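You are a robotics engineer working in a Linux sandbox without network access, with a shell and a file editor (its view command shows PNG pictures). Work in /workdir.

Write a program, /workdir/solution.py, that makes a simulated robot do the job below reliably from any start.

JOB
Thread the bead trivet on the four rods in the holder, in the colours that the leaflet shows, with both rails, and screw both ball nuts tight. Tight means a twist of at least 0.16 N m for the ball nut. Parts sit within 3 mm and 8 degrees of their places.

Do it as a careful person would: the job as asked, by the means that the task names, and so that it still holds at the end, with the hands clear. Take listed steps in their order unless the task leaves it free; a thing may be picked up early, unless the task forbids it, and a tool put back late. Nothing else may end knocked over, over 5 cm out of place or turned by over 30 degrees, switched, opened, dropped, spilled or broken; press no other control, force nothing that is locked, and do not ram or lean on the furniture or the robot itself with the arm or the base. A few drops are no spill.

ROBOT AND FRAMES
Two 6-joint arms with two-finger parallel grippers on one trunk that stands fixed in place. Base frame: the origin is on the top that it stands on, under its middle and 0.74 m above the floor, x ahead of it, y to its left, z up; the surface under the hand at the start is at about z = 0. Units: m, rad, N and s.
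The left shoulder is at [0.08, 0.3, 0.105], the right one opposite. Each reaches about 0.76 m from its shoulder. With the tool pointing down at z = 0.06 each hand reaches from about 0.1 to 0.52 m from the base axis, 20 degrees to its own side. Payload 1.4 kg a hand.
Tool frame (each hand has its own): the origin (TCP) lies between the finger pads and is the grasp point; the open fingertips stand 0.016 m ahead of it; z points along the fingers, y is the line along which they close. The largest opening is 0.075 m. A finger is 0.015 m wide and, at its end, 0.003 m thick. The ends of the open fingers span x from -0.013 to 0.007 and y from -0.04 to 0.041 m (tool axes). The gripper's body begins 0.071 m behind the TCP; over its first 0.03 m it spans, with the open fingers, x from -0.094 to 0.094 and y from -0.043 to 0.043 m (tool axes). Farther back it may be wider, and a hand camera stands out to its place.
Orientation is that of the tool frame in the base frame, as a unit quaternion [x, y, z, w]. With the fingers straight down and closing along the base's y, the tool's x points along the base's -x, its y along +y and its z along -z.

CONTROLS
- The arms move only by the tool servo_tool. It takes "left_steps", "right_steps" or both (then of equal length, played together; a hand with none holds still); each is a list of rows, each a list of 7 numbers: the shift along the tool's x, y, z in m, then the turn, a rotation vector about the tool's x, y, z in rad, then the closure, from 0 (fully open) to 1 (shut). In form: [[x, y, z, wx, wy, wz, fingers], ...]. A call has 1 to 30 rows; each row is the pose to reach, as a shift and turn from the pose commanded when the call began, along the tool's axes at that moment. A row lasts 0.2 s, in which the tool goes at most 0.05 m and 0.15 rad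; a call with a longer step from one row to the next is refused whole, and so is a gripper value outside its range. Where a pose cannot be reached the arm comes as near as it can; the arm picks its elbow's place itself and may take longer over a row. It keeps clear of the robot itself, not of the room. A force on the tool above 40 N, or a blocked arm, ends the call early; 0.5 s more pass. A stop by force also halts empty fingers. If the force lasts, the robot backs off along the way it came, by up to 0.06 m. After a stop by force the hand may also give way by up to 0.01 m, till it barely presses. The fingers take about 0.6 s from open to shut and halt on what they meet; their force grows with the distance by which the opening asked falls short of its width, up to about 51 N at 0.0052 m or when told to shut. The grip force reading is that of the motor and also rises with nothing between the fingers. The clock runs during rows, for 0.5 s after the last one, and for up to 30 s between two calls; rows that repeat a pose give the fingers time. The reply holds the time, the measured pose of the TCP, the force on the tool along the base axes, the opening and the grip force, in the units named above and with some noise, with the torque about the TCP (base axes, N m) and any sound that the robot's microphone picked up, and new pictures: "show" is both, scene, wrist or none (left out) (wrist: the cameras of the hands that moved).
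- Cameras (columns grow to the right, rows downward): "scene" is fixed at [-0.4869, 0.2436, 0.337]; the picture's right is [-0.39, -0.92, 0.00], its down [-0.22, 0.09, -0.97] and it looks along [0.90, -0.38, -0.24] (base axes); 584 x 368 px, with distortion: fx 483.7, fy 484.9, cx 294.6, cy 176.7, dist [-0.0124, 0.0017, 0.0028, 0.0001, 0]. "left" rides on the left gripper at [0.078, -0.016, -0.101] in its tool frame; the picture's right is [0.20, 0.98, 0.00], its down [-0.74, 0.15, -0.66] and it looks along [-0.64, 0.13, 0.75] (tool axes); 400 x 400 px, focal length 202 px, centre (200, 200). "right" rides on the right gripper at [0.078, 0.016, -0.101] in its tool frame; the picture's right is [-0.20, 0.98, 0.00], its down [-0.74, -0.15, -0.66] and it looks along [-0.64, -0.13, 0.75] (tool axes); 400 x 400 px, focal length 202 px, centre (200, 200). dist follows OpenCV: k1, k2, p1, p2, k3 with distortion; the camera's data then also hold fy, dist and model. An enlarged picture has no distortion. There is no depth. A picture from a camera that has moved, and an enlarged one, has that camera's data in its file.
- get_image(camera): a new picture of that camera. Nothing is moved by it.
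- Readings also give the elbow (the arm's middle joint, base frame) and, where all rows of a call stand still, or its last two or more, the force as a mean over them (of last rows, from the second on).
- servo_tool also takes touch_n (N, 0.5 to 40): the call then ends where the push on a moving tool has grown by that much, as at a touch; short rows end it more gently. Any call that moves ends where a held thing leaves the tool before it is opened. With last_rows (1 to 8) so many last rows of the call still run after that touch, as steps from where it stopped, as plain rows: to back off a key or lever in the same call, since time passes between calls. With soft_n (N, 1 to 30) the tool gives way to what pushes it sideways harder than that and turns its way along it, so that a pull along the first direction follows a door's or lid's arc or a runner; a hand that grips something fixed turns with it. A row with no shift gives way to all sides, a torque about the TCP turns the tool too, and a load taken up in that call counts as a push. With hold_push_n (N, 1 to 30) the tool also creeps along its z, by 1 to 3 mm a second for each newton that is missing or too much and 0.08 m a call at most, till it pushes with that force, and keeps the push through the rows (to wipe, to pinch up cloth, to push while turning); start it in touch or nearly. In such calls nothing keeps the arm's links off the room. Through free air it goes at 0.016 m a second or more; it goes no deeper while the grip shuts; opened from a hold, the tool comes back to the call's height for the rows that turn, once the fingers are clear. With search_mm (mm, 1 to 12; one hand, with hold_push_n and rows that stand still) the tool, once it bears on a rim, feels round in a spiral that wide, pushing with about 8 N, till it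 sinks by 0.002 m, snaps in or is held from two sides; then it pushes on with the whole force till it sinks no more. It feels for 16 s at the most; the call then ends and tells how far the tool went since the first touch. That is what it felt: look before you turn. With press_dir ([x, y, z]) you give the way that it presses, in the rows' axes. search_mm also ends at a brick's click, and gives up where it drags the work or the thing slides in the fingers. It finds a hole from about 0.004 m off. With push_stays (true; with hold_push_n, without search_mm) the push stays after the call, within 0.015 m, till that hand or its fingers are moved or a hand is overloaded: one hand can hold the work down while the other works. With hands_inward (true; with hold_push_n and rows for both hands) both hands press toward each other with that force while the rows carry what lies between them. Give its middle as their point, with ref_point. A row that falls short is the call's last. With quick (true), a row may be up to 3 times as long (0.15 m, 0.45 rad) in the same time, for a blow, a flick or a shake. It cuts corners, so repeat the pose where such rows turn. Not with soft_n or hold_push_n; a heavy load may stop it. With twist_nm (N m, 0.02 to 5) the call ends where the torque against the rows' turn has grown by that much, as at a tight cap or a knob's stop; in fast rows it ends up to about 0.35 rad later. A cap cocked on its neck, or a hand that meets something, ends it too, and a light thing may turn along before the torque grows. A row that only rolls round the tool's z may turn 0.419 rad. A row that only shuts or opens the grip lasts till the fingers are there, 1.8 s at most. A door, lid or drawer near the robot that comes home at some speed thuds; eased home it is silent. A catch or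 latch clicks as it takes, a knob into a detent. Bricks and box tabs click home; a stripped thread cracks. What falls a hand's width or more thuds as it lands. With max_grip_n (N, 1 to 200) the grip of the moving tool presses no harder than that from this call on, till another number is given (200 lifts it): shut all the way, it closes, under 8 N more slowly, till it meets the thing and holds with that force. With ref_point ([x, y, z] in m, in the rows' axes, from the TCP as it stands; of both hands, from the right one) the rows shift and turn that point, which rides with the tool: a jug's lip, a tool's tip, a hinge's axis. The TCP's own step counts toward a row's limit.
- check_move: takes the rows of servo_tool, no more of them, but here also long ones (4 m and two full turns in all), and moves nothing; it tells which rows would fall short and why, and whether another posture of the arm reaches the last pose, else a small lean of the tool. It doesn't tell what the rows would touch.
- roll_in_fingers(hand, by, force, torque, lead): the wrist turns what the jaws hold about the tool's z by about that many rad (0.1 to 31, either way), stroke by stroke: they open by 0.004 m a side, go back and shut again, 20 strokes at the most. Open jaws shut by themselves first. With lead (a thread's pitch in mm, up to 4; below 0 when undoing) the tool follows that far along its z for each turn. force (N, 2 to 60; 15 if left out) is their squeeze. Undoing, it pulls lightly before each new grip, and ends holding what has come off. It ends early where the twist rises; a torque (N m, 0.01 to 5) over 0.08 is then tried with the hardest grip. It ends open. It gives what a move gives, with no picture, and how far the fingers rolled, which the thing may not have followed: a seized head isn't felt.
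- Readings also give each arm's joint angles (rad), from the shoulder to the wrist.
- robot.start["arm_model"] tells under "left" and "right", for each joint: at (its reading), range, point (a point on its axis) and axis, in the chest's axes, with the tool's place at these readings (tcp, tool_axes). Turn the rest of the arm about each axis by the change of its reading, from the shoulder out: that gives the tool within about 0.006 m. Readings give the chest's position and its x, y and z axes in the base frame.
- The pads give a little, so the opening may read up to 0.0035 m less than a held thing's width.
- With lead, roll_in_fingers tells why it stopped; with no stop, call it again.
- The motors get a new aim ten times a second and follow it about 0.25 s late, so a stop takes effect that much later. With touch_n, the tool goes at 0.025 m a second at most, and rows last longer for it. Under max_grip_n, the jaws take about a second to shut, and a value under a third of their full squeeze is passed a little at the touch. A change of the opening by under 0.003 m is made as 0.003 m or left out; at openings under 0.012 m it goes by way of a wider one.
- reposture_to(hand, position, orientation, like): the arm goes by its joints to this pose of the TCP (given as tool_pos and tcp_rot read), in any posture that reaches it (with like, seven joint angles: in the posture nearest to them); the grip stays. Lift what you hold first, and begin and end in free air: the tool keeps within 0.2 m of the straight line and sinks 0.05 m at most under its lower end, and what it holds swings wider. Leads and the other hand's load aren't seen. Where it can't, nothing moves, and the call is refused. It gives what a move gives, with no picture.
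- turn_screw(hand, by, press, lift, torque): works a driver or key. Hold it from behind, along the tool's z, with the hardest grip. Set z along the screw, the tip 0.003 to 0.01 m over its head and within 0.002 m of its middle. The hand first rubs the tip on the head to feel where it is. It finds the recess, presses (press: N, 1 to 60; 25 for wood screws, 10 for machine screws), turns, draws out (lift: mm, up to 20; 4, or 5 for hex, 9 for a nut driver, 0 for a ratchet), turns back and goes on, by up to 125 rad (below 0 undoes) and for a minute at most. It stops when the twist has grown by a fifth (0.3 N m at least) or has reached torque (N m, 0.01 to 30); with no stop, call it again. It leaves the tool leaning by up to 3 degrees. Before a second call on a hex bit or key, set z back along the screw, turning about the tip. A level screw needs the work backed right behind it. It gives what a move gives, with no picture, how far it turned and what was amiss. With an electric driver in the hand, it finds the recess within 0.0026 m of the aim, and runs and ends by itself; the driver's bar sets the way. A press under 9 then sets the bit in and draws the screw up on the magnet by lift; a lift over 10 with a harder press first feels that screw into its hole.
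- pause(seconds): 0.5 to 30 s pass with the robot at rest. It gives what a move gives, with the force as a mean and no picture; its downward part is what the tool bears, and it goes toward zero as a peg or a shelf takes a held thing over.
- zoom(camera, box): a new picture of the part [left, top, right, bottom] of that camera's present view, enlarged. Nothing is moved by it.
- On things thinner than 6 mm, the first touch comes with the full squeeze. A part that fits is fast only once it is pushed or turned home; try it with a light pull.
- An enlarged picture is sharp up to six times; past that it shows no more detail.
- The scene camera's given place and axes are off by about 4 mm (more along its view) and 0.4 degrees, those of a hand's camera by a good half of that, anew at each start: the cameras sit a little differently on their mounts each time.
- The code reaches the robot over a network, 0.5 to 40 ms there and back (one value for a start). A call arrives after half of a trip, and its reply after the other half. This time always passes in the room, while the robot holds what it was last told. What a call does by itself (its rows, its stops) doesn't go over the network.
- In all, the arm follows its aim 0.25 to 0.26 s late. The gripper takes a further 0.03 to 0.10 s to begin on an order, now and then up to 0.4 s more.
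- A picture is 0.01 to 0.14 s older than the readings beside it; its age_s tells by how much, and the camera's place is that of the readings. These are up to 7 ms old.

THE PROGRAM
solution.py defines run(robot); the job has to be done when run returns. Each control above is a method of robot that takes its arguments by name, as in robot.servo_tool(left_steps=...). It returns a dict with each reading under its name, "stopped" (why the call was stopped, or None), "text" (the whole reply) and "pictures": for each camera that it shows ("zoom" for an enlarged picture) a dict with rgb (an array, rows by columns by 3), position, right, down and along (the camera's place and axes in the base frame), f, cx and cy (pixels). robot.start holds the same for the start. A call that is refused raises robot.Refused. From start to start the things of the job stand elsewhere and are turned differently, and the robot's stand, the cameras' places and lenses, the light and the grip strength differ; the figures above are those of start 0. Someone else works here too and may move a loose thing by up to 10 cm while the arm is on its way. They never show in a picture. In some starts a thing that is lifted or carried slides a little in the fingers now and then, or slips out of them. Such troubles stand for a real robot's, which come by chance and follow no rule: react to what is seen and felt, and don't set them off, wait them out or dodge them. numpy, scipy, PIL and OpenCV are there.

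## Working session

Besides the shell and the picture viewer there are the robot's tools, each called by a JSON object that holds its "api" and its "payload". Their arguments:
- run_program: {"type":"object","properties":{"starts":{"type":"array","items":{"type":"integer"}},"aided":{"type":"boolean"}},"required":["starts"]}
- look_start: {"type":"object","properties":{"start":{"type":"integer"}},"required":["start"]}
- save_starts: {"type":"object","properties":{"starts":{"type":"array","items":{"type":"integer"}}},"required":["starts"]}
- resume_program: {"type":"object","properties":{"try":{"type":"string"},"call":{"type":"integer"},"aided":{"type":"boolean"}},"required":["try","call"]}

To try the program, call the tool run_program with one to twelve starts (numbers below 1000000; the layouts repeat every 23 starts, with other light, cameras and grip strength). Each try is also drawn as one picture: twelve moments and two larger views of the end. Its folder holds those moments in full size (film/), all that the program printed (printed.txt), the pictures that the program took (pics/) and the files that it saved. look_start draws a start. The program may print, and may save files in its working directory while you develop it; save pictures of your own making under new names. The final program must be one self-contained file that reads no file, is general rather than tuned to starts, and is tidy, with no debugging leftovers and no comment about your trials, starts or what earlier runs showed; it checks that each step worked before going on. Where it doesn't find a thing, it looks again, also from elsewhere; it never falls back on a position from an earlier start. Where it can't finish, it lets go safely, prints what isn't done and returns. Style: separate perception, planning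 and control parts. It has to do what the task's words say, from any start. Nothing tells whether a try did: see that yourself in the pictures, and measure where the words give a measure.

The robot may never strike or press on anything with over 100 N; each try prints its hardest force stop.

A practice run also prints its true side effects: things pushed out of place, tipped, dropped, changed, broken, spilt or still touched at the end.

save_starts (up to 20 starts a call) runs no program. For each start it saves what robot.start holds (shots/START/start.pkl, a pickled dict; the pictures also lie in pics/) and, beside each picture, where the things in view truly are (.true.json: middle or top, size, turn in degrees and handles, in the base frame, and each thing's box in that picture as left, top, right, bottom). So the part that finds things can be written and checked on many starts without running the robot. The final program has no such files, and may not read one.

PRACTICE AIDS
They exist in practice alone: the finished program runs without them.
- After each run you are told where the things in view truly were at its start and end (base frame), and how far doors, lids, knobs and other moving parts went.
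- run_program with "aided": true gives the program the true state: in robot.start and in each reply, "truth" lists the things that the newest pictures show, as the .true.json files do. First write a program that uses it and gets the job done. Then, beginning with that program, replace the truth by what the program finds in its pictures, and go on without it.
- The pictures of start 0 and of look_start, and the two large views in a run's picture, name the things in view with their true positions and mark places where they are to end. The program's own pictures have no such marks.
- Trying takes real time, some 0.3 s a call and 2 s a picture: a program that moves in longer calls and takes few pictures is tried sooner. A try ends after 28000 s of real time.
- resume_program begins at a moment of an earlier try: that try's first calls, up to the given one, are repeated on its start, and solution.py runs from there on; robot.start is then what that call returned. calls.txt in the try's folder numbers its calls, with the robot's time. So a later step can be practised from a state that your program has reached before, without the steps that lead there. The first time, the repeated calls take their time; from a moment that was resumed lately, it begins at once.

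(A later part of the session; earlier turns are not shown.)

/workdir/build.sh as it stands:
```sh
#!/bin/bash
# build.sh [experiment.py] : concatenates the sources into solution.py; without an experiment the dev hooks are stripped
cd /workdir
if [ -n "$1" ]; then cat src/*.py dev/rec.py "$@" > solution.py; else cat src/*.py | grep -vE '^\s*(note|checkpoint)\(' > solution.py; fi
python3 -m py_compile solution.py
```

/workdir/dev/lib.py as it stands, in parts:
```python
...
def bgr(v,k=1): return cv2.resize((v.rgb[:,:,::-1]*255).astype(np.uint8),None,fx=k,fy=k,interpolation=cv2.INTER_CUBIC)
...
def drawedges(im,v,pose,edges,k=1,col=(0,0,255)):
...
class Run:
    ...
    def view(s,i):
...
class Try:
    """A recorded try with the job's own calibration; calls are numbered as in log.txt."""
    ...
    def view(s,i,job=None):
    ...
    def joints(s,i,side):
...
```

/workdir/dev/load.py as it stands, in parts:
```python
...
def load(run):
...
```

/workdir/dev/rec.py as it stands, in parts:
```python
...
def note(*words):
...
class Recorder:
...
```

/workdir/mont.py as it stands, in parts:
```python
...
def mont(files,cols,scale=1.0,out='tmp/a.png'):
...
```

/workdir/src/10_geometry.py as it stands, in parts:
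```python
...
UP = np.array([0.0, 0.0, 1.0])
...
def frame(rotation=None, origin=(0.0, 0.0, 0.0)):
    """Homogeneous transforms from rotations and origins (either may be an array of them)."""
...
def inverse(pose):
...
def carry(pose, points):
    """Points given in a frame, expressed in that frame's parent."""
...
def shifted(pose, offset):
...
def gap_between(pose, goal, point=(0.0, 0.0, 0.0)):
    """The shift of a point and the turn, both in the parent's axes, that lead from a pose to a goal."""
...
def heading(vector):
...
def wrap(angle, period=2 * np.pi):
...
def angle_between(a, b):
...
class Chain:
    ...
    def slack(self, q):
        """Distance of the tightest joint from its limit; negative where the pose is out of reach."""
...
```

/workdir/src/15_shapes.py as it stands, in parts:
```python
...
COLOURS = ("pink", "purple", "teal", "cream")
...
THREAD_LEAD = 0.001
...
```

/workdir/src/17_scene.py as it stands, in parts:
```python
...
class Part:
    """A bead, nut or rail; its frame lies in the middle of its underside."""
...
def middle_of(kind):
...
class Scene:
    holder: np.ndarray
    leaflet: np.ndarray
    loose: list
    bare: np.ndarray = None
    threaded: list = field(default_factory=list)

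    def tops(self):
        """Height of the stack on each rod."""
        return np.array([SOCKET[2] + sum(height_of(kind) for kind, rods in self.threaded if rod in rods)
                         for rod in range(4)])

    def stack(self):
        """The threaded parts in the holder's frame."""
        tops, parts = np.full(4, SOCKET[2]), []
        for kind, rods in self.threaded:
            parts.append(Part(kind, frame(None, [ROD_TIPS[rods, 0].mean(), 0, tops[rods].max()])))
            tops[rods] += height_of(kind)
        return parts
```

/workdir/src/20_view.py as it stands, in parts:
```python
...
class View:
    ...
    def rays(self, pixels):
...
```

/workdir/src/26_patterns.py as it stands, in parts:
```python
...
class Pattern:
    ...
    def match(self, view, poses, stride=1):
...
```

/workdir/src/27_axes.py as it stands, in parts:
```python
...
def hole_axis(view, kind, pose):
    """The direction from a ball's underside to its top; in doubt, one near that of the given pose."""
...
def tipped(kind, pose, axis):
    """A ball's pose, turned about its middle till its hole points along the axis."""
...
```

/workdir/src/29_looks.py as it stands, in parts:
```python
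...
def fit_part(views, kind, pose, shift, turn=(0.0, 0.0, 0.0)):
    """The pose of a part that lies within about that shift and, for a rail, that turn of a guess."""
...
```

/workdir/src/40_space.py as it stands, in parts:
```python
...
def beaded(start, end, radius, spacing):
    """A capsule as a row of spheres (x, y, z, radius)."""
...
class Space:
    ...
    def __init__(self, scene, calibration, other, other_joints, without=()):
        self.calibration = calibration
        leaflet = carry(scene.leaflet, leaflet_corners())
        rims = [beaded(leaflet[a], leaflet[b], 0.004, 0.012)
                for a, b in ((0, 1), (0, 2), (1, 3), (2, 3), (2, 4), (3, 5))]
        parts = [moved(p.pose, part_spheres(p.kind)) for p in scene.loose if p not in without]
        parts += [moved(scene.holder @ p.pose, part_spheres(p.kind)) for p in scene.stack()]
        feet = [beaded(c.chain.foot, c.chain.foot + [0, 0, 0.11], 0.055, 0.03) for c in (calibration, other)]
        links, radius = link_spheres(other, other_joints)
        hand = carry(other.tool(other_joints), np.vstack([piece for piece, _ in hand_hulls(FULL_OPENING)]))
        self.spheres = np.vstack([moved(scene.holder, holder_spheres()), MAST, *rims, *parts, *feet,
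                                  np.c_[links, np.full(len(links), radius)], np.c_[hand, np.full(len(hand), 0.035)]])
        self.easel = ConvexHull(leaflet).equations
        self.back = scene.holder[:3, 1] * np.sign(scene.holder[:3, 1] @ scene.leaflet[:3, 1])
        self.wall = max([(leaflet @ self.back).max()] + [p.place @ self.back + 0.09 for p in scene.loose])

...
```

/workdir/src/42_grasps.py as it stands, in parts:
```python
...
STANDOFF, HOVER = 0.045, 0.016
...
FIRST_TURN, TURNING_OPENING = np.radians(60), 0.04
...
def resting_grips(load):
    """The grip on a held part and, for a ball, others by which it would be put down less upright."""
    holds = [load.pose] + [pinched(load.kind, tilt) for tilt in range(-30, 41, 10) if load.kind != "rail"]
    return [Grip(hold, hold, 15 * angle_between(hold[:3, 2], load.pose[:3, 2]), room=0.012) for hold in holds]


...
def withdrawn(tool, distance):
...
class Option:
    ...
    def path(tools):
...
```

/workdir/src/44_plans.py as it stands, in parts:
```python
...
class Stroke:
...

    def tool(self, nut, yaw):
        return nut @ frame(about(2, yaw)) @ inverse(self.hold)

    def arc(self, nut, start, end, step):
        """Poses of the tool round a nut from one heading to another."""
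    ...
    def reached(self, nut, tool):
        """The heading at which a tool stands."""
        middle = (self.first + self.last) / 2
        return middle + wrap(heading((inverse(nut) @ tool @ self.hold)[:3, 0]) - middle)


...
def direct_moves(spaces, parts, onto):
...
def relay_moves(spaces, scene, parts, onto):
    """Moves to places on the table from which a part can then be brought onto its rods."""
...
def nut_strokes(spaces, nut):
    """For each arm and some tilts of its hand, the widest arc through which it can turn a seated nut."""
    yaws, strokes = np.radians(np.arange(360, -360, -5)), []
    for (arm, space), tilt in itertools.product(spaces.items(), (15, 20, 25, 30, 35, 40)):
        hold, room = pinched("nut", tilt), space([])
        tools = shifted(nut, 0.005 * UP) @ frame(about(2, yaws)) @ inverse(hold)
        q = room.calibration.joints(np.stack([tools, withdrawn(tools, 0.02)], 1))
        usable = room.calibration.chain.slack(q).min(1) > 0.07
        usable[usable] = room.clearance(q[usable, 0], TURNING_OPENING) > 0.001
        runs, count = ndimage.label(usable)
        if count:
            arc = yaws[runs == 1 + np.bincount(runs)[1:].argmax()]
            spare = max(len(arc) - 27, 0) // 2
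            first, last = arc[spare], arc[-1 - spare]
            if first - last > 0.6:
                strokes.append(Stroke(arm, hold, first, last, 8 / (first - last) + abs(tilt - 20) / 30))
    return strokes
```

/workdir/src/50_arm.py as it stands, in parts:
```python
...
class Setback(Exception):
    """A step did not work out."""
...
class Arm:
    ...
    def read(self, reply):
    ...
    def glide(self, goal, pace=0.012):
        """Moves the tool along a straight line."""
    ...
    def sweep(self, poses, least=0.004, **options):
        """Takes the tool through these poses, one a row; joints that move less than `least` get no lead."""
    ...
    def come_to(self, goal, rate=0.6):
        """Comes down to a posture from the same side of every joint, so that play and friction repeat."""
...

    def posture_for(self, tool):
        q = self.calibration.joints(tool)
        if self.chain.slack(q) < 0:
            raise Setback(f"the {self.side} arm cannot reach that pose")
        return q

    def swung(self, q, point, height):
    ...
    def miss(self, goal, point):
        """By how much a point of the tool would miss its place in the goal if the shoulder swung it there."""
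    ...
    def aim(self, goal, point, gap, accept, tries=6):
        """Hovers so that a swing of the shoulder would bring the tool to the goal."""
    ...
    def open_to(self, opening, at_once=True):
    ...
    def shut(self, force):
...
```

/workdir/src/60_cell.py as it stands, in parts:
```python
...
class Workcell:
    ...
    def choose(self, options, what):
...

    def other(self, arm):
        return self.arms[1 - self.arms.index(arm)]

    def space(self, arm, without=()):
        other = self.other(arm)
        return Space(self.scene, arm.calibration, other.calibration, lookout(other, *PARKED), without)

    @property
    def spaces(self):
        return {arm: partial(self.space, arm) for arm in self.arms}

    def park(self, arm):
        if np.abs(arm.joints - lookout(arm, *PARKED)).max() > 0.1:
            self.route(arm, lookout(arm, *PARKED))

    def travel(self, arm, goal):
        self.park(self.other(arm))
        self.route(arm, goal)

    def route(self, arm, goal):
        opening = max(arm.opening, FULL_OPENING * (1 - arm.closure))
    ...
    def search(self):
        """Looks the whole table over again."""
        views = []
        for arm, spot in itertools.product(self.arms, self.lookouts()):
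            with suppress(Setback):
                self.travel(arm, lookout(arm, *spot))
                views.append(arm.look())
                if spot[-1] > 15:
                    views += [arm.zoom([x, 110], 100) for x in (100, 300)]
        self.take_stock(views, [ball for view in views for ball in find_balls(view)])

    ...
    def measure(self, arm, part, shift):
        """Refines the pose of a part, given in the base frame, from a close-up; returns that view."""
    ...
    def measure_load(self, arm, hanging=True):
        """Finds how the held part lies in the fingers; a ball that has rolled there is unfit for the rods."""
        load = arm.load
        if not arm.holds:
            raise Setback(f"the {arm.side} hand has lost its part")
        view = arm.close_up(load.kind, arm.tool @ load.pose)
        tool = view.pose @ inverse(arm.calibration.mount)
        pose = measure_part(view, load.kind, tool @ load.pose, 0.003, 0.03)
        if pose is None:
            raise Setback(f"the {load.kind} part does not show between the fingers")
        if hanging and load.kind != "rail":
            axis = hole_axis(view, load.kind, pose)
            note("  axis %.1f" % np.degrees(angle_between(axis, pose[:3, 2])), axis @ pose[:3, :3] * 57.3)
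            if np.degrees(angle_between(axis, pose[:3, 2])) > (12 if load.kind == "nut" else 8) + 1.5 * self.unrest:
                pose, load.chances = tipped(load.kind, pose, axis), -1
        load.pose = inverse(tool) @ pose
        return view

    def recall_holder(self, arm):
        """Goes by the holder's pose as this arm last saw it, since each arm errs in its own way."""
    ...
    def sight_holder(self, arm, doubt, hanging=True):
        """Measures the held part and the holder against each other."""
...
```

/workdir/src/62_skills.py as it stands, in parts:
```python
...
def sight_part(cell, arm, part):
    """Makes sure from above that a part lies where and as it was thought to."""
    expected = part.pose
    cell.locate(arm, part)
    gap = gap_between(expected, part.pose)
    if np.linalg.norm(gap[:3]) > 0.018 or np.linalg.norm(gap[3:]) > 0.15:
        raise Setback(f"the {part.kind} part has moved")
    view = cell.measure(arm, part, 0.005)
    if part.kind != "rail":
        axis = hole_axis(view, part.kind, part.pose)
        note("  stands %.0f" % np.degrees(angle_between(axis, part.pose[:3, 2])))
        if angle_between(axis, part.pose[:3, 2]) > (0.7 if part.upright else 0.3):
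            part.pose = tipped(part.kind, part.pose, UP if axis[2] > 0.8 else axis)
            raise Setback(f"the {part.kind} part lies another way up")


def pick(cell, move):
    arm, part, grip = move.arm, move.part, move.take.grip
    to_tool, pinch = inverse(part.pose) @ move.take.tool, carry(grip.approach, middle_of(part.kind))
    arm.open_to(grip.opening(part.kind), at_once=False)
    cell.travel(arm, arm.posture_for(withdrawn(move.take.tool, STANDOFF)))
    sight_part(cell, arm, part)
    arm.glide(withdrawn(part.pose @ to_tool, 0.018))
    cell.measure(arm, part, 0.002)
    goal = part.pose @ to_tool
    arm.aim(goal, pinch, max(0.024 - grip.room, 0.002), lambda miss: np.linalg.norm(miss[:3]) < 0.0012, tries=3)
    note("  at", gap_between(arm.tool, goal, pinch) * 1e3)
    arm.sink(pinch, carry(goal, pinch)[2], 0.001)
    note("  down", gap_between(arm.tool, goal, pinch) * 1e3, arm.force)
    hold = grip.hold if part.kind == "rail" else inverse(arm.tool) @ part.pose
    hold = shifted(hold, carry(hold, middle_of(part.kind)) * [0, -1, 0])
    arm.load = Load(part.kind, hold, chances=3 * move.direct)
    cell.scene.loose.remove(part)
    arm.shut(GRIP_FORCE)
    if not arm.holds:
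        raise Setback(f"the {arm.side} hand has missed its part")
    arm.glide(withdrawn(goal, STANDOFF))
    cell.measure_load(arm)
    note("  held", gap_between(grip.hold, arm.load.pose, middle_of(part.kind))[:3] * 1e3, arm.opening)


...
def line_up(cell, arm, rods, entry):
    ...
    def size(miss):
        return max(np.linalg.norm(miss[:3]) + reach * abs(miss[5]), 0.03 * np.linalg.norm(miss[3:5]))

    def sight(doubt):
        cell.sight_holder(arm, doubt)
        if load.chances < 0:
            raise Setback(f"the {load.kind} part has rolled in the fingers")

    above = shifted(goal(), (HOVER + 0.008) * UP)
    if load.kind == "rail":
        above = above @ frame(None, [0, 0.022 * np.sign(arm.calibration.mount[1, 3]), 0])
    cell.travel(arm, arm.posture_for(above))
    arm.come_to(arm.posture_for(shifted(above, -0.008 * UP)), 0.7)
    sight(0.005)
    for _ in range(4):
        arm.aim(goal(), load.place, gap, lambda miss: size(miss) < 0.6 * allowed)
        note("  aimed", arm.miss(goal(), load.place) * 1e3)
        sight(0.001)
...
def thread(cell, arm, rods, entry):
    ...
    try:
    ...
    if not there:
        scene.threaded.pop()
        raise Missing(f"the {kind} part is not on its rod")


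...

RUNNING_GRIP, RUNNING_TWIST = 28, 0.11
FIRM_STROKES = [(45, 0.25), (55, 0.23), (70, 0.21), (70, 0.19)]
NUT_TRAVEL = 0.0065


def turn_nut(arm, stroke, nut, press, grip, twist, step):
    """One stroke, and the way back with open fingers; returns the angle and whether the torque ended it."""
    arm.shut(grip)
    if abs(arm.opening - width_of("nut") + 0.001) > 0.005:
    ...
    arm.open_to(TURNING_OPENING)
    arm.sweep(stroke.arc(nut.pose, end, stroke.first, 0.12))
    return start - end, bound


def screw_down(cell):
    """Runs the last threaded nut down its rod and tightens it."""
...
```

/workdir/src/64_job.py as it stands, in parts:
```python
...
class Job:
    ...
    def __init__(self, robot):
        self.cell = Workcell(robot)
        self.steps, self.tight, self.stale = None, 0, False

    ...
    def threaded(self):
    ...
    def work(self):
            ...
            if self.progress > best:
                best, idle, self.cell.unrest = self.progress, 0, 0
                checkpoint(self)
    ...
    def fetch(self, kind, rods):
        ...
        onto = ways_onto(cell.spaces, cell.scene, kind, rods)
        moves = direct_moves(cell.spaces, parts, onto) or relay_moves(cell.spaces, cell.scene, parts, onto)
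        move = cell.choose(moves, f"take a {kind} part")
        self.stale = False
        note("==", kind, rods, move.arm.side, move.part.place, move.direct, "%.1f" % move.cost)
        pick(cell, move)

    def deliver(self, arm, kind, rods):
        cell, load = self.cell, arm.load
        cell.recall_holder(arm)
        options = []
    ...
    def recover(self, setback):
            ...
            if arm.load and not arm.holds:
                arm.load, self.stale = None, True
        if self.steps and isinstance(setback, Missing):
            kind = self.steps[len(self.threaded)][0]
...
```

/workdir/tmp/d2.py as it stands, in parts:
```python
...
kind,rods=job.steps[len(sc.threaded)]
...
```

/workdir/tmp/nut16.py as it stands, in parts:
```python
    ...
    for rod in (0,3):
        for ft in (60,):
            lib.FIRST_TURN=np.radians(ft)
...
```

View /workdir/tmp/a.png

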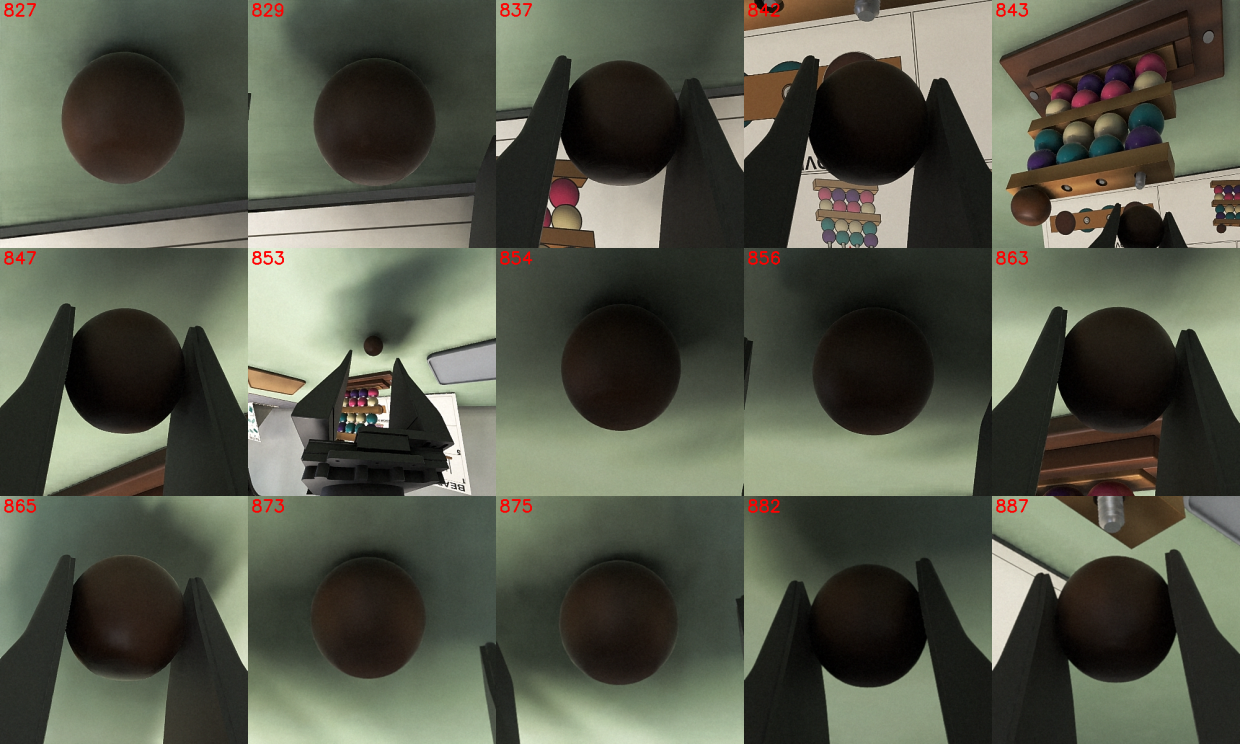

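```bash
cd /workdir && ls -l --time-style=full-iso runs/023_start19/ | head -40 | awk '{print $7,$9}' | sort | tr '\n' ' ' | cut -c1-900; echo; python3 - <<'EOF'
import sys; sys.path.insert(0,'/workdir/dev')
from lib import *
T=Try('runs/023_start19'); last=0; import collections; acc=collections.Counter(); cnt=collections.Counter()
for i,(n,kw,r) in T.calls.items():
    if not isinstance(r,dict): continue
    t=r.get('t')
    cnt[n]+=1
    if t is None: continue
    rows=len(kw.get('left_steps',kw.get('right_steps',[])))
    acc[n]+=t-last; acc['rows']+=rows*.2; last=t
    if 60<=i<=110: print(i,n,rows,t,end=' | ')
print(); print(acc,cnt)
EOF
for s in 19 15 16; do grep -h " at \[" runs/023_start$s/log.txt | wc -l; done; grep -h "moved" runs/023_start1[59]/log.txt | head -0
```

```text
  00:00:00.000000000 calls.txt 00:00:00.000000000 film.png 19:00:31.154972473 solution.py 19:01:50.607119426 ck_42.pkl 19:02:58.391116382 ck_79.pkl 19:03:46.310477854 ck_113.pkl 19:04:30.640768508 ck_146.pkl 19:05:20.178567495 ck_181.pkl 19:06:15.714848012 ck_216.pkl 19:07:01.534751510 ck_247.pkl 19:07:38.150604532 ck_275.pkl 19:08:19.396534815 ck_305.pkl 19:09:17.914549851 ck_349.pkl 19:10:00.855977355 ck_378.pkl 19:10:52.731974148 ck_421.pkl 19:11:31.148042448 ck_459.pkl 19:12:08.605303357 ck_488.pkl 19:13:01.779823266 ck_525.pkl 19:13:51.763946039 ck_559.pkl 19:14:33.787065063 ck_588.pkl 19:15:10.553315475 ck_617.pkl 19:17:06.711368121 ck_701.pkl 19:18:37.490309521 ck_731.pkl 19:44:30.198246242 ck_823.pkl 19:47:55.144803570 ck_903.pkl 20:02:19.675589401 pics 20:02:19.742925702 ck_995.pkl 20:02:19.742925702 log.txt 20:02:25.324818770 rec.pkl 20:02:25.326956195 printed.txt 20:03:19.3109

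60 servo_tool 3 79.5 | 63 servo_tool 2 80.8 | 64 reposture_to 0 81.5 | 65 servo_tool 3 82.7 | 66 reposture_to 0 83.4 | 67 reposture_to 0 84.2 | 68 servo_tool 3 85.4 | 69 reposture_to 0 86.1 | 70 reposture_to 0 86.9 | 71 servo_tool 3 88.0 | 74 servo_tool 10 90.9 | 77 servo_tool 2 92.1 | 78 servo_tool 5 93.6 | 80 servo_tool 19 99.3 | 83 servo_tool 4 101.4 | 85 reposture_to 0 102.2 | 86 reposture_to 0 103.0 | 87 servo_tool 3 104.1 | 88 reposture_to 0 104.9 | 89 reposture_to 0 105.7 | 90 servo_tool 3 106.8 | 91 servo_tool 4 108.1 | 92 servo_tool 5 109.7 | 93 servo_tool 5 111.2 | 94 servo_tool 4 112.5 | 95 servo_tool 6 114.2 | 97 servo_tool 18 118.7 | 98 reposture_to 0 119.5 | 99 reposture_to 0 120.2 | 100 servo_tool 3 121.3 | 103 servo_tool 2 122.6 | 104 reposture_to 0 123.3 | 105 servo_tool 3 124.5 | 108 servo_tool 11 127.5 | 
Counter({'servo_tool': 1239.900000000001, 'rows': 850.5999999999999, 'reposture_to': 134.59999999999897}) Counter({'servo_tool': 529, 'zoom': 258, 'reposture_to': 174, 'get_image': 35})
23
24
17
```

```bash
cd /workdir && python3 - <<'EOF'
import re,glob,numpy as np
np.set_printoptions(precision=1,suppress=True,linewidth=200)
first=[];later=[];ax=[];sunk=[];nut=[]
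for f in sorted(glob.glob('runs/023*/log.txt')):
    L=open(f).read().split('\n'); kind=None; a=[]
    for i,l in enumerate(L):
        m=re.match(r'\d+ == (\w+)',l)
        if m and m[1] not in('put',): kind=m[1]; held=False
        v=lambda s:np.array([float(x) for x in re.findall(r'\[([^\]]*)\]',s)[0].split()])
        if ' axis ' in l:
            d=np.linalg.norm(v(L[i-1])[:3]); (first if ' held ' in L[i+1] else later).append(d)
            if kind=='nut': nut.append(d)
            elif ' held ' in L[i+1]: a.append(float(l.split()[2]))
        if ' sunk ' in l: sunk.append((kind,v(l)))
    print(f,np.array(a))
print(np.sort(first)[::-1][:20],np.sort(later)[::-1][:20],np.array(nut))
print(np.sort([np.hypot(*s[1][:2]) for s in sunk])[::-1][:12],np.sort([s[1][2] for s in sunk if s[0] not in('nut','rail')])[::-1][:8],[s for s in sunk if s[0] in('nut','rail')])
EOF
grep -h "holder sup" runs/023*/log.txt | awk '{print $4}' | sort -n | head -12 | tr '\n' ' '; grep -h "part sup" runs/023*/log.txt | awk '{print $4}' | sort -n | head -24 | tr '\n' ' '
```

```text
runs/023_start15/log.txt [2.  2.  1.1 1.6 1.5 1.9 3.4 0.5 3.6 0.3 1.2 1.4 0.4 3.5 0.5 2.1]
runs/023_start16/log.txt [ 2.3  1.2  9.3  3.   0.4  0.8  1.2 10.2 11.8  2.8  2. ]
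runs/023_start19/log.txt [0.8 2.7 1.7 1.4 1.3 2.6 0.1 4.  2.7 4.3 2.8 1.3 0.6 4.5 3.4 1.9]
runs/023_start4/log.txt [5.8 1.4 1.6 2.  1.6 0.6]
[6.  4.7 3.4 2.7 2.4 2.2 2.1 2.  1.5 1.4 1.4 1.3 1.2 1.2 1.2 1.2 1.2 1.2 1.1 1.1] [4.7 1.8 1.7 1.6 1.4 1.4 1.  1.  0.8 0.7 0.6 0.6 0.6 0.5 0.4 0.4 0.4 0.4 0.4 0.3] [1.2 1.7 0.6 0.1 0.1 0.  2.  0.1 0.  1.4 0.3 0.1 0.2 0.1 0.4 0.4 1.4 2.2 0.  0. ]
[2.3 2.2 2.1 2.1 2.1 2.1 2.1 2.1 1.9 1.9 1.8 1.8] [ -1.3 -10.7 -11.5 -11.7 -11.9 -12.2 -12.2 -12.3] [('rail', array([  0.8,   0.2, -15.5])), ('rail', array([  0. ,   0.7, -17.9])), ('nut', array([ 0.8, -0.8, -1.7])), ('nut', array([ 0.5, -0.5, -2.1])), ('rail', array([ -0.2,  -0.4, -19.3])), ('rail', array([ -0.8,  -0.6, -21.5])), ('nut', array([ 1. , -1.5, -1.9])), ('nut', array([ 1. , -1.2, -2.3]))]
0.66 0.71 0.72 0.73 0.74 0.75 0.76 0.76 0.77 0.77 0.77 0.77 0.23 0.23 0.26 0.27 0.28 0.28 0.29 0.29 0.30 0.30 0.32 0.33 0.62 0.66 0.67 0.68 0.71 0.71 0.72 0.72 0.72 0.72 0.72 0.72 
```

```bash
cd /workdir && grep -B9 -A14 "axis 9.3" runs/023_start16/log.txt | cut -c1-130; grep -B1 -A3 -h "part sup.*moved" runs/023*/log.txt | head -0; python3 - <<'EOF'
import re,glob,numpy as np
for f in sorted(glob.glob('/workdir/runs/023*/log.txt')):
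    L=open(f).read().split('\n')
    for i,l in enumerate(L):
        if ' axis ' in l:
            d=np.linalg.norm([float(x) for x in re.findall(r'\[([^\]]*)\]',L[i-1])[0].split()][:3])
            if d>2.6: print(f[-16:-8],L[i-1],'|',l,'|',L[i+1][:50])
EOF
```

```text
111   share 1.0
111 checkpoint
111 == purple [2] left [ 231. -105.    4.] True 1.5
115   part sup 0.86 n 72 moved [-2.4  4.   4.   0.   0.   0. ]
115   stands 1
117   part sup 0.76 n 72 moved [ 0.5 -1.4  0.7  0.   0.   0. ]
120   at [-0.9 -0.6 -0.   1.1 -2.  -2.2]
120   down [-0.9 -0.6 -0.   1.1 -2.  -2.2] [ 0.5  2.2 -1. ]
124   part sup 0.82 n 40 moved [ 2.  -2.2 -1.7  0.   0.   0. ]
124   axis 9.3 [ 0.1 -9.3 56.5]
124   held [-2.   0.7  2.8] 0.0237
124 == put by left [390.  30.   0.] 1.3
126   part sup 0.82 n 38 moved [-3.5  2.2  2.3  0.   0.   0. ]
126   axis 7.6 [-4.4  6.2 56.8]
128   set [  2.9  -1.    0.1 -16.5 -19.3   0.9] [-1.7  0.9  4.6]
130 == purple [2] left [390.  30.   0.] True 1.3
133   part sup 0.88 n 72 moved [ 5.5 -3.3 -5.5  0.   0.   0. ]
133   stands 1
135   part sup 0.85 n 72 moved [-0.3 -1.1  0.2  0.   0.   0. ]
138   at [-0.6 -0.8 -0.6 -1.   2.2  1.7]
138   down [-0.6 -0.8 -0.6 -1.   2.2  1.7] [-0.2  0.4  0.3]
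141   part sup 0.97 n 38 moved [ 0.2 -0.   0.9  0.   0.   0. ]
141   axis 3.0 [ 2.  -2.3 57.2]
141   held [-0.3  0.1 -0.2] 0.0237
_start15 530   part sup 1.00 n 39 moved [-0.8 -4.6  0.3  0.   0.   0. ] | 530   axis 1.2 [ 1.2 -0.1 57.3] | 530   held [-4.2  0.   1.2] 0.0235
_start16 124   part sup 0.82 n 40 moved [ 2.  -2.2 -1.7  0.   0.   0. ] | 124   axis 9.3 [ 0.1 -9.3 56.5] | 124   held [-2.   0.7  2.8] 0.0237
_start16 126   part sup 0.82 n 38 moved [-3.5  2.2  2.3  0.   0.   0. ] | 126   axis 7.6 [-4.4  6.2 56.8] | 128   set [  2.9  -1.    0.1 -16.5 -19.3   0.9] [-
_start16 333   part sup 1.00 n 40 moved [-1.7 -1.9 -1.   0.   0.   0. ] | 333   axis 11.8 [ 3.3 11.3 56.1] | 333   held [-2.5  0.1  0.1] 0.0238
_start19 258   part sup 0.97 n 38 moved [ 1.9  5.7 -0.4  0.   0.   0. ] | 258   axis 0.1 [ 0.  -0.1 57.3] | 258   held [-4.9  0.1  3.2] 0.0235
```

```bash
cd /workdir && cat > tmp/d3.py <<'EOF'
import sys; sys.path.insert(0,'/workdir/dev')
from lib import *
T=Try('runs/023_start16'); ims=[]
for i in (115,117,124,126,133,141):
    v=T.view(i); ray=v.rays(v.size/2); 
    pose=frame(None,carry(v.pose,ray*(0.17 if i in(115,133) else .145 if i==117 else .135))-middle_of('purple'))
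    best=None
    for sh in (.003,.008):
        f=fit_part([v],'purple',pose,sh); f=fit_part([v],'purple',f.pose,.003)
        if best is None or f.support>best.support: best=f
    im=bgr(v); drawedges(im,v,best.pose,partial(part_edges,'purple')); print(i,best.support,carry(inverse(v.pose),carry(best.pose,middle_of('purple')))); ims.append(im)
mont(ims,3,1.0)
EOF
python3 tmp/d3.py
```

```text
115 0.8611111111111112 [-0.0074 -0.0358  0.167 ]
117 0.7777777777777778 [-0.001  -0.0226  0.1472]
124 0.8292682926829268 [-0.0007 -0.0089  0.1371]
126 0.868421052631579 [-0.0008 -0.0081  0.1322]
133 0.875 [ 0.0031 -0.0427  0.1658]
141 0.9736842105263158 [-0.0009 -0.0083  0.1337]
```

View /workdir/tmp/a.png

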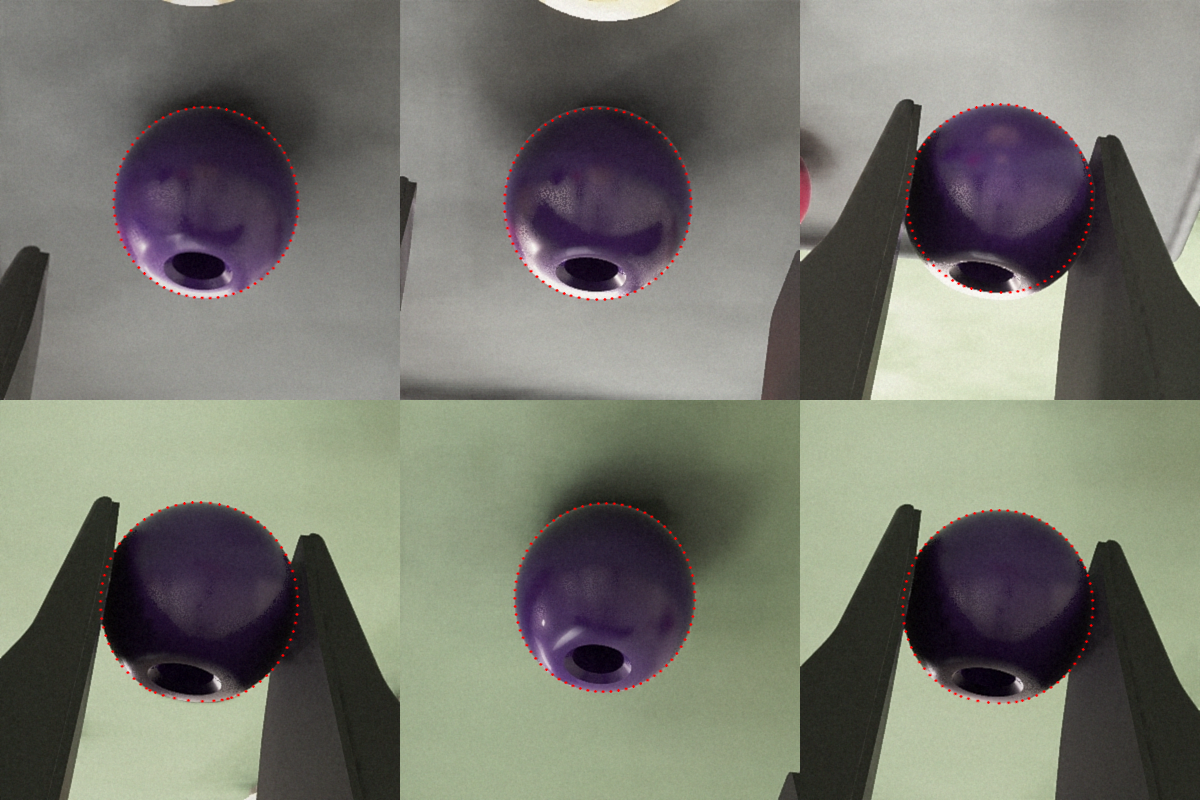

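```bash
cd /workdir && python3 - <<'EOF'
def sub(p,*pairs):
    s=open(p).read()
    for a,b in pairs:
        assert a in s,(p,a); s=s.replace(a,b)
    open(p,'w').write(s)
sub('src/40_space.py',("""        feet = [beaded(c.chain.foot, c.chain.foot + [0, 0, 0.11], 0.055, 0.03) for c in (calibration, other)]
""","""        feet = [beaded(foot, foot + 0.11 * UP, 0.055, 0.03)
                for foot in (c.chain.foot + c.values[12:] for c in (calibration, other))]
"""))
sub('src/42_grasps.py',("room=0.012) for hold in holds]","room=0.03) for hold in holds]"))
sub('src/17_scene.py',("    threaded: list = field(default_factory=list)\n","    threaded: list = field(default_factory=list)\n    dropped: set = field(default_factory=set)\n"))
sub('src/50_arm.py',('''    def posture_for(self, tool):
        q = self.calibration.joints(tool)
        if self.chain.slack(q) < 0:
            raise Setback(f"the {self.side} arm cannot reach that pose")
        return q
''','''    def posture_for(self, tools):
        """The posture for a pose of the tool, or for the first of several that is in reach."""
        postures = self.calibration.joints(np.reshape(tools, (-1, 4, 4)))
        postures = postures[self.chain.slack(postures) > 0.02]
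        if not len(postures):
            raise Setback(f"the {self.side} arm cannot reach that pose")
        return postures[0]
'''))
sub('src/60_cell.py',('''        if hanging and load.kind != "rail":
            axis = hole_axis(view, load.kind, pose)
            note("  axis %.1f" % np.degrees(angle_between(axis, pose[:3, 2])), axis @ pose[:3, :3] * 57.3)
            if np.degrees(angle_between(axis, pose[:3, 2])) > (12 if load.kind == "nut" else 8) + 1.5 * self.unrest:
                pose, load.chances = tipped(load.kind, pose, axis), -1
''','''        leniency = 1 + 0.15 * self.unrest
        if hanging and load.kind in COLOURS:
            axis = hole_axis(view, load.kind, pose)
            note("  axis %.1f" % np.degrees(angle_between(axis, pose[:3, 2])), axis @ pose[:3, :3] * 57.3)
            if angle_between(axis, pose[:3, 2]) > 0.15 * leniency:
                pose, load.chances = tipped(load.kind, pose, axis), -1
        if hanging and load.kind == "nut" and np.linalg.norm(pose[:3, 3] - carry(tool, load.place)) > 0.003 * leniency:
            load.chances = -1
'''),("a ball that has rolled there is unfit for the rods.","a ball that may have rolled there is unfit for the rods."))
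sub('src/62_skills.py',('''    if part.kind != "rail":
        axis = hole_axis(view''','''    if part.kind in COLOURS or part.kind in cell.scene.dropped - {"rail"}:
        axis = hole_axis(view'''),
("arm.aim(goal, pinch, max(0.024 - grip.room, 0.002), lambda","arm.aim(goal, pinch, 0.02, lambda"),
('''    note("  at", gap_between(arm.tool, goal, pinch) * 1e3)
''','''    note("  at", arm.miss(goal, pinch) * 1e3)
'''),
('''    cell.measure_load(arm)
    goal = shifted(put.tool''','''    with suppress(Setback):
        cell.measure_load(arm)
    if not arm.holds:
        raise Setback(f"the {arm.side} hand has lost its part")
    goal = shifted(put.tool'''),
('''    above = shifted(goal(), (HOVER + 0.008) * UP)
    if load.kind == "rail":
        above = above @ frame(None, [0, 0.022 * np.sign(arm.calibration.mount[1, 3]), 0])
''','''    aside = np.array([0.022, -0.032, 0.0] if load.kind == "rail" else [0.0]) * np.sign(arm.calibration.mount[1, 3])
    above = shifted(goal(), (HOVER + 0.008) * UP) @ frame(None, np.outer(aside, [0, 1, 0]))
'''),
('''    cell.travel(arm, arm.posture_for(above))
    arm.come_to(arm.posture_for(shifted(above, -0.008 * UP)), 0.7)
''','''    above = arm.posture_for(above)
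    cell.travel(arm, above)
    arm.come_to(arm.posture_for(shifted(arm.calibration.tool(above), -0.008 * UP)), 0.7)
'''),
('''        scene.threaded.pop()
''','''        scene.threaded.pop()
        scene.dropped.add(kind)
'''))
s=open('src/62_skills.py').read()
s=s[:s.index('def screw_down(cell):')]+'''def close_in(cell, stroke, seat):
    """Brings the open fingers round the nut, at the start of the stroke; returns the nut."""
    arm, scene = stroke.arm, cell.scene
    cell.recall_holder(arm)
    arm.open_to(TURNING_OPENING, at_once=False)
    above = withdrawn(stroke.tool(scene.holder @ seat, stroke.middle), np.array([STANDOFF, 0.035, 0.025]))
    cell.travel(arm, arm.posture_for(above))
    with suppress(Setback):
        cell.sight_holder(arm, 0.005)
    nut = Part("nut", scene.holder @ shifted(seat, NUT_TRAVEL / 2 * UP))
    cell.measure(arm, nut, 0.003)
    arm.glide(withdrawn(stroke.tool(nut.pose, stroke.middle), 0.015))
    cell.measure(arm, nut, 0.002)
    arm.glide(stroke.tool(nut.pose, stroke.middle), pace=0.005)
    arm.sweep(stroke.arc(nut.pose, stroke.middle, stroke.first, 0.125))
    return nut


def screw_down(cell):
    """Runs the last threaded nut down its rod, then turns it firmly until it twice stands a tight twist."""
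    scene, seat = cell.scene, cell.scene.stack()[-1].pose
    stroke = cell.choose(nut_strokes(cell.spaces, scene.holder @ seat), "turn the nut")
    note("== screw", stroke.arm.side, np.degrees([stroke.first, stroke.last]))
    nut = close_in(cell, stroke, seat)
    most = (NUT_TRAVEL / THREAD_LEAD + 1) * 2 * np.pi / (stroke.first - stroke.last)
    for count in range(int(most) + 1):
        if count % 3 == 0:
            with suppress(Setback):
                cell.measure(stroke.arm, nut, 0.002)
        if turn_nut(stroke, nut, *RUNNING, press=0.003 if count < 3 else 0.0005):
            break
    stops = 0
    for firmly in TIGHTENING:
        with suppress(Setback):
            cell.measure(stroke.arm, nut, 0.002)
        stops = stops + 1 if turn_nut(stroke, nut, *firmly) else 0
        if stops == 2:
            break
    stroke.arm.sweep(stroke.arc(nut.pose, stroke.first, stroke.middle, 0.125))
    stroke.arm.glide(withdrawn(stroke.arm.tool, 0.03))
    cell.sight_holder(stroke.arm, 0.003)
    cell.measure(stroke.arm, nut, 0.002)
    gap = carry(inverse(scene.holder @ seat), nut.place)[2]
    note("  nut gap %.1f strokes %d stops %d" % (gap * 1e3, count, stops))
    if stops < 2 or (gap > 0.002 and count < 0.6 * most):
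        raise Setback("the nut is not down and tight")
'''
s=s.replace('''RUNNING_GRIP, RUNNING_TWIST = 28, 0.11
FIRM_STROKES = [(45, 0.25), (55, 0.23), (70, 0.21), (70, 0.19)]
''','''# A stroke is given by its grip (N), the torque that ends it (N m) and its turn in a row (rad).
RUNNING = (28, 0.11, 0.125)
TIGHTENING = [(45, 0.25, 0.04)] * 2 + [(60, 0.23, 0.04)] * 2 + [(60, 0.2, 0.04)] * 4
''')
s=s.replace('''def turn_nut(arm, stroke, nut, press, grip, twist, step):
    """One stroke, and the way back with open fingers; returns the angle and whether the torque ended it."""
''','''def turn_nut(stroke, nut, grip, twist, step, press=0.0005):
    """One stroke, and the way back with open fingers; returns whether the torque ended it."""
    arm = stroke.arm
''').replace('''stroke.first, 0.12))
    return start - end, bound''','''stroke.first, 0.125))
    return bound''')
open('src/62_skills.py','w').write(s)
sub('src/44_plans.py',('''    def tool(self, nut, yaw):
''','''    @property
    def middle(self):
        return (self.first + self.last) / 2

    def tool(self, nut, yaw):
'''),('''        middle = (self.first + self.last) / 2
        return middle + wrap(heading((inverse(nut) @ tool @ self.hold)[:3, 0]) - middle)
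''','''        return self.middle + wrap(heading((inverse(nut) @ tool @ self.hold)[:3, 0]) - self.middle)
'''),("withdrawn(tools, 0.02)], 1))","withdrawn(tools, 0.008)], 1))"))
sub('src/64_job.py',('''        moves = direct_moves(cell.spaces, parts, onto) or relay_moves(cell.spaces, cell.scene, parts, onto)
        move = cell.choose(moves, f"take a {kind} part")
        self.stale = False
''','''        moves = direct_moves(cell.spaces, parts, onto)
        if not moves or cell.unrest > 3:
            moves += relay_moves(cell.spaces, cell.scene, parts, onto)
        for move, (side, place) in itertools.product(moves, self.tried):
            move.cost += 2 * (side == move.arm.side and np.linalg.norm(place - move.part.place) < 0.015)
        move = cell.choose(moves, f"take a {kind} part")
        self.tried.append((move.arm.side, move.part.place))
        self.stale = False
'''),("self.steps, self.tight, self.stale = None, 0, False","self.steps, self.tight, self.stale, self.tried = None, 0, False, []"),
("best, idle, self.cell.unrest = self.progress, 0, 0","best, idle, self.cell.unrest, self.tried = self.progress, 0, 0, []"),
('''                arm.load, self.stale = None, True
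''','''                cell.scene.dropped.add(arm.load.kind)
                arm.load, self.stale = None, True
'''))
EOF
cat > exp/drops.py <<'EOF'


# dev: no screwing; drops are injected to practise the recovery
_run, _line_up, _pick = run, line_up, pick
_DONE = set()
def screw_down(cell): pass
def _drop(arm):
    note('!!', Setback('injected drop at %s' % (arm.tool[:3, 3] * 1e3)))
    arm.open_to(.05); arm.shut(25); raise Setback('lost')
def line_up(cell, arm, rods, entry):
    n = len(cell.scene.threaded)
    if n in _DROPS and n not in _DONE:
        _DONE.add(n)
        if _DROPS[n]: arm.glide(shifted(arm.tool, _DROPS[n] * UP))
        _drop(arm)
    _line_up(cell, arm, rods, entry)
_DROPS = {2: 0, 5: .04, 8: 0, 12: .02, 18: 0}
def run(robot):
    _run(Recorder(robot))
EOF
cat > exp/noscrew.py <<'EOF'


_run = run
def screw_down(cell): pass
def run(robot):
    _run(Recorder(robot))
EOF
./build.sh exp/noscrew.py && python3 dev/lint.py | grep -v "unused local"; python3 tmp/d2.py | tail -5; sed -i 's/for ft in (60,)/for ft in (60,)/' tmp/nut16.py; python3 tmp/nut16.py | cut -c1-200
```

```text
unused globals ['_os', '_time', 'leaflet_edges', 'restore']
unused members []
stored only ['torque']
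long lines [733, 1246, 1881, 2014, 2200, 2341, 2391, 2408, 2414] lines 2433
82 [('left', np.float64(1.8), array([0.072, 0.09 , 0.004])), ('left', np.float64(1.9), array([0.072, 0.09 , 0.004])), ('left', np.float64(2.1), array([0.072, 0.09 , 0.004]))] {('right', (np.float64(0.07), np.float64(0.09), np.float64(0.0))), ('left', (np.float64(0.07), np.float64(0.09), np.float64(0.0))), ('right', (np.float64(0.58), np.float64(-0.33), np.float64(0.0)))}
[-0.005 -0.423  1.881  1.421  1.558 -0.009] [ 1.216 -0.549  2.499  0.871  1.199 -0.733] [0.023 0.021] 0.523971166026757 [ 0.713  0.702 -0.005] 0.3733333333333333 0.075
[ 0.023  0.023  0.023  0.019  0.02   0.023  0.023  0.023  0.023  0.022  0.022  0.018  0.015  0.012  0.008  0.004 -0.001  0.003  0.007  0.011  0.015  0.019  0.021  0.021
  0.015  0.02 ]
[0.397 0.059 0.   ] [0.714 0.701 0.   ] [ 0.37  -0.093  0.001] [-0.713 -0.702  0.005]
start0 holder [357. -99.] 134 | r0 ft60 l1 r7 [('r', 20, 129), ('r', 15, 135)]| r3 ft60 l4 r7 [('r', 20, 135), ('r', 25, 135)]
start2 holder [350. -76.] 92 | r0 ft60 l2 r6 [('r', 25, 135), ('r', 20, 124)]| r3 ft60 l5 r5 [('l', 30, 129), ('l', 35, 134)]
start4 holder [ 369. -101.] 136 | r0 ft60 l0 r6 [('r', 20, 129), ('r', 25, 135)]| r3 ft60 l3 r6 [('r', 20, 129), ('r', 25, 129)]
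start7 holder [379. -98.] 134 | r0 ft60 l0 r6 [('r', 20, 129), ('r', 25, 135)]| r3 ft60 l3 r6 [('r', 20, 135), ('r', 25, 129)]
start8 holder [373. -96.] 135 | r0 ft60 l1 r6 [('r', 25, 129), ('r', 20, 119)]| r3 ft60 l4 r6 [('r', 20, 129), ('r', 25, 129)]
start9 holder [ 364. -100.] 134 | r0 ft60 l1 r6 [('r', 20, 129), ('r', 25, 129)]| r3 ft60 l4 r6 [('r', 20, 135), ('r', 25, 129)]
start11 holder [390. 124.] 45 | r0 ft60 l6 r3 [('l', 20, 135), ('l', 25, 130)]| r3 ft60 l6 r0 [('l', 25, 135), ('l', 20, 125)]
start12 holder [361. -93.] 134 | r0 ft60 l1 r6 [('r', 20, 124), ('r', 25, 129)]| r3 ft60 l4 r6 [('r', 20, 130), ('r', 25, 135)]
start15 holder [398. 129.] 46 | r0 ft60 l6 r2 [('l', 20, 130), ('l', 25, 130)]| r3 ft60 l6 r0 [('l', 25, 135), ('l', 20, 125)]
start16 holder [378. -85.] 136 | r0 ft60 l1 r5 [('r', 35, 130), ('r', 30, 119)]| r3 ft60 l4 r5 [('r', 35, 134), ('r', 30, 124)]
start18 holder [335. -77.] 91 | r0 ft60 l3 r7 [('r', 20, 129), ('r', 15, 135)]| r3 ft60 l5 r6 [('r', 20, 130), ('r', 25, 130)]
start19 holder [346. -82.] 90 | r0 ft60 l2 r7 [('r', 20, 130), ('r', 15, 135)]| r3 ft60 l4 r6 [('r', 20, 130), ('r', 25, 135)]
```

```bash
cd /workdir && ls && wc -l src/* && cat build.sh && cat tmp/d2.py
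```

```text
__pycache__
build.sh
dev
exp
kin.py
mont.py
pics
runs
shots
solution.py
src
start0
tmp
    15 src/00_head.py
   167 src/10_geometry.py
    57 src/15_shapes.py
    60 src/17_scene.py
   115 src/20_view.py
   138 src/22_balls.py
   120 src/24_calibrate.py
    95 src/26_patterns.py
    64 src/27_axes.py
    55 src/27_leaflet.py
   173 src/28_edges.py
    94 src/29_looks.py
   151 src/40_space.py
   153 src/42_grasps.py
   127 src/44_plans.py
   236 src/50_arm.py
   198 src/60_cell.py
   234 src/62_skills.py
   131 src/64_job.py
  2383 total
#!/bin/bash
# build.sh [experiment.py] : concatenates the sources into solution.py; without an experiment the dev hooks are stripped
cd /workdir
if [ -n "$1" ]; then cat src/*.py dev/rec.py "$@" > solution.py; else cat src/*.py | grep -vE '^\s*(note|checkpoint)\(' > solution.py; fi
python3 -m py_compile solution.py
import sys; sys.path.insert(0,'/workdir/dev')
from lib import *
np.set_printoptions(precision=3,suppress=True)
T=Try('runs/023_start4'); job=T.job(208); cell=job.cell; sc=cell.scene
kind,rods=job.steps[len(sc.threaded)]
parts=[p for p in sc.loose if p.kind==kind]; onto=ways_onto(cell.spaces,sc,kind,rods)
moves=sorted(direct_moves(cell.spaces,parts,onto),key=lambda m:m.cost)
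print(len(moves),[(m.arm.side,round(m.cost,1),m.part.place) for m in moves[:3]], {(m.arm.side,tuple(m.part.place.round(2))) for m in moves})
m=moves[0]; arm=m.arm; sp=cell.space(arm); goal=arm.calibration.joints(withdrawn(m.take.tool,STANDOFF))
print(arm.joints,goal,sp.clearance(np.array([arm.joints,goal]),.047,None,floor=.02), sp.wall, sp.back, arm.closure, arm.opening)
print(sp.clearance(between(arm.joints,goal,.05),.075,None,floor=.02))
print(sc.leaflet[:3,3],sc.leaflet[:3,1],sc.holder[:3,3],sc.holder[:3,1])
```

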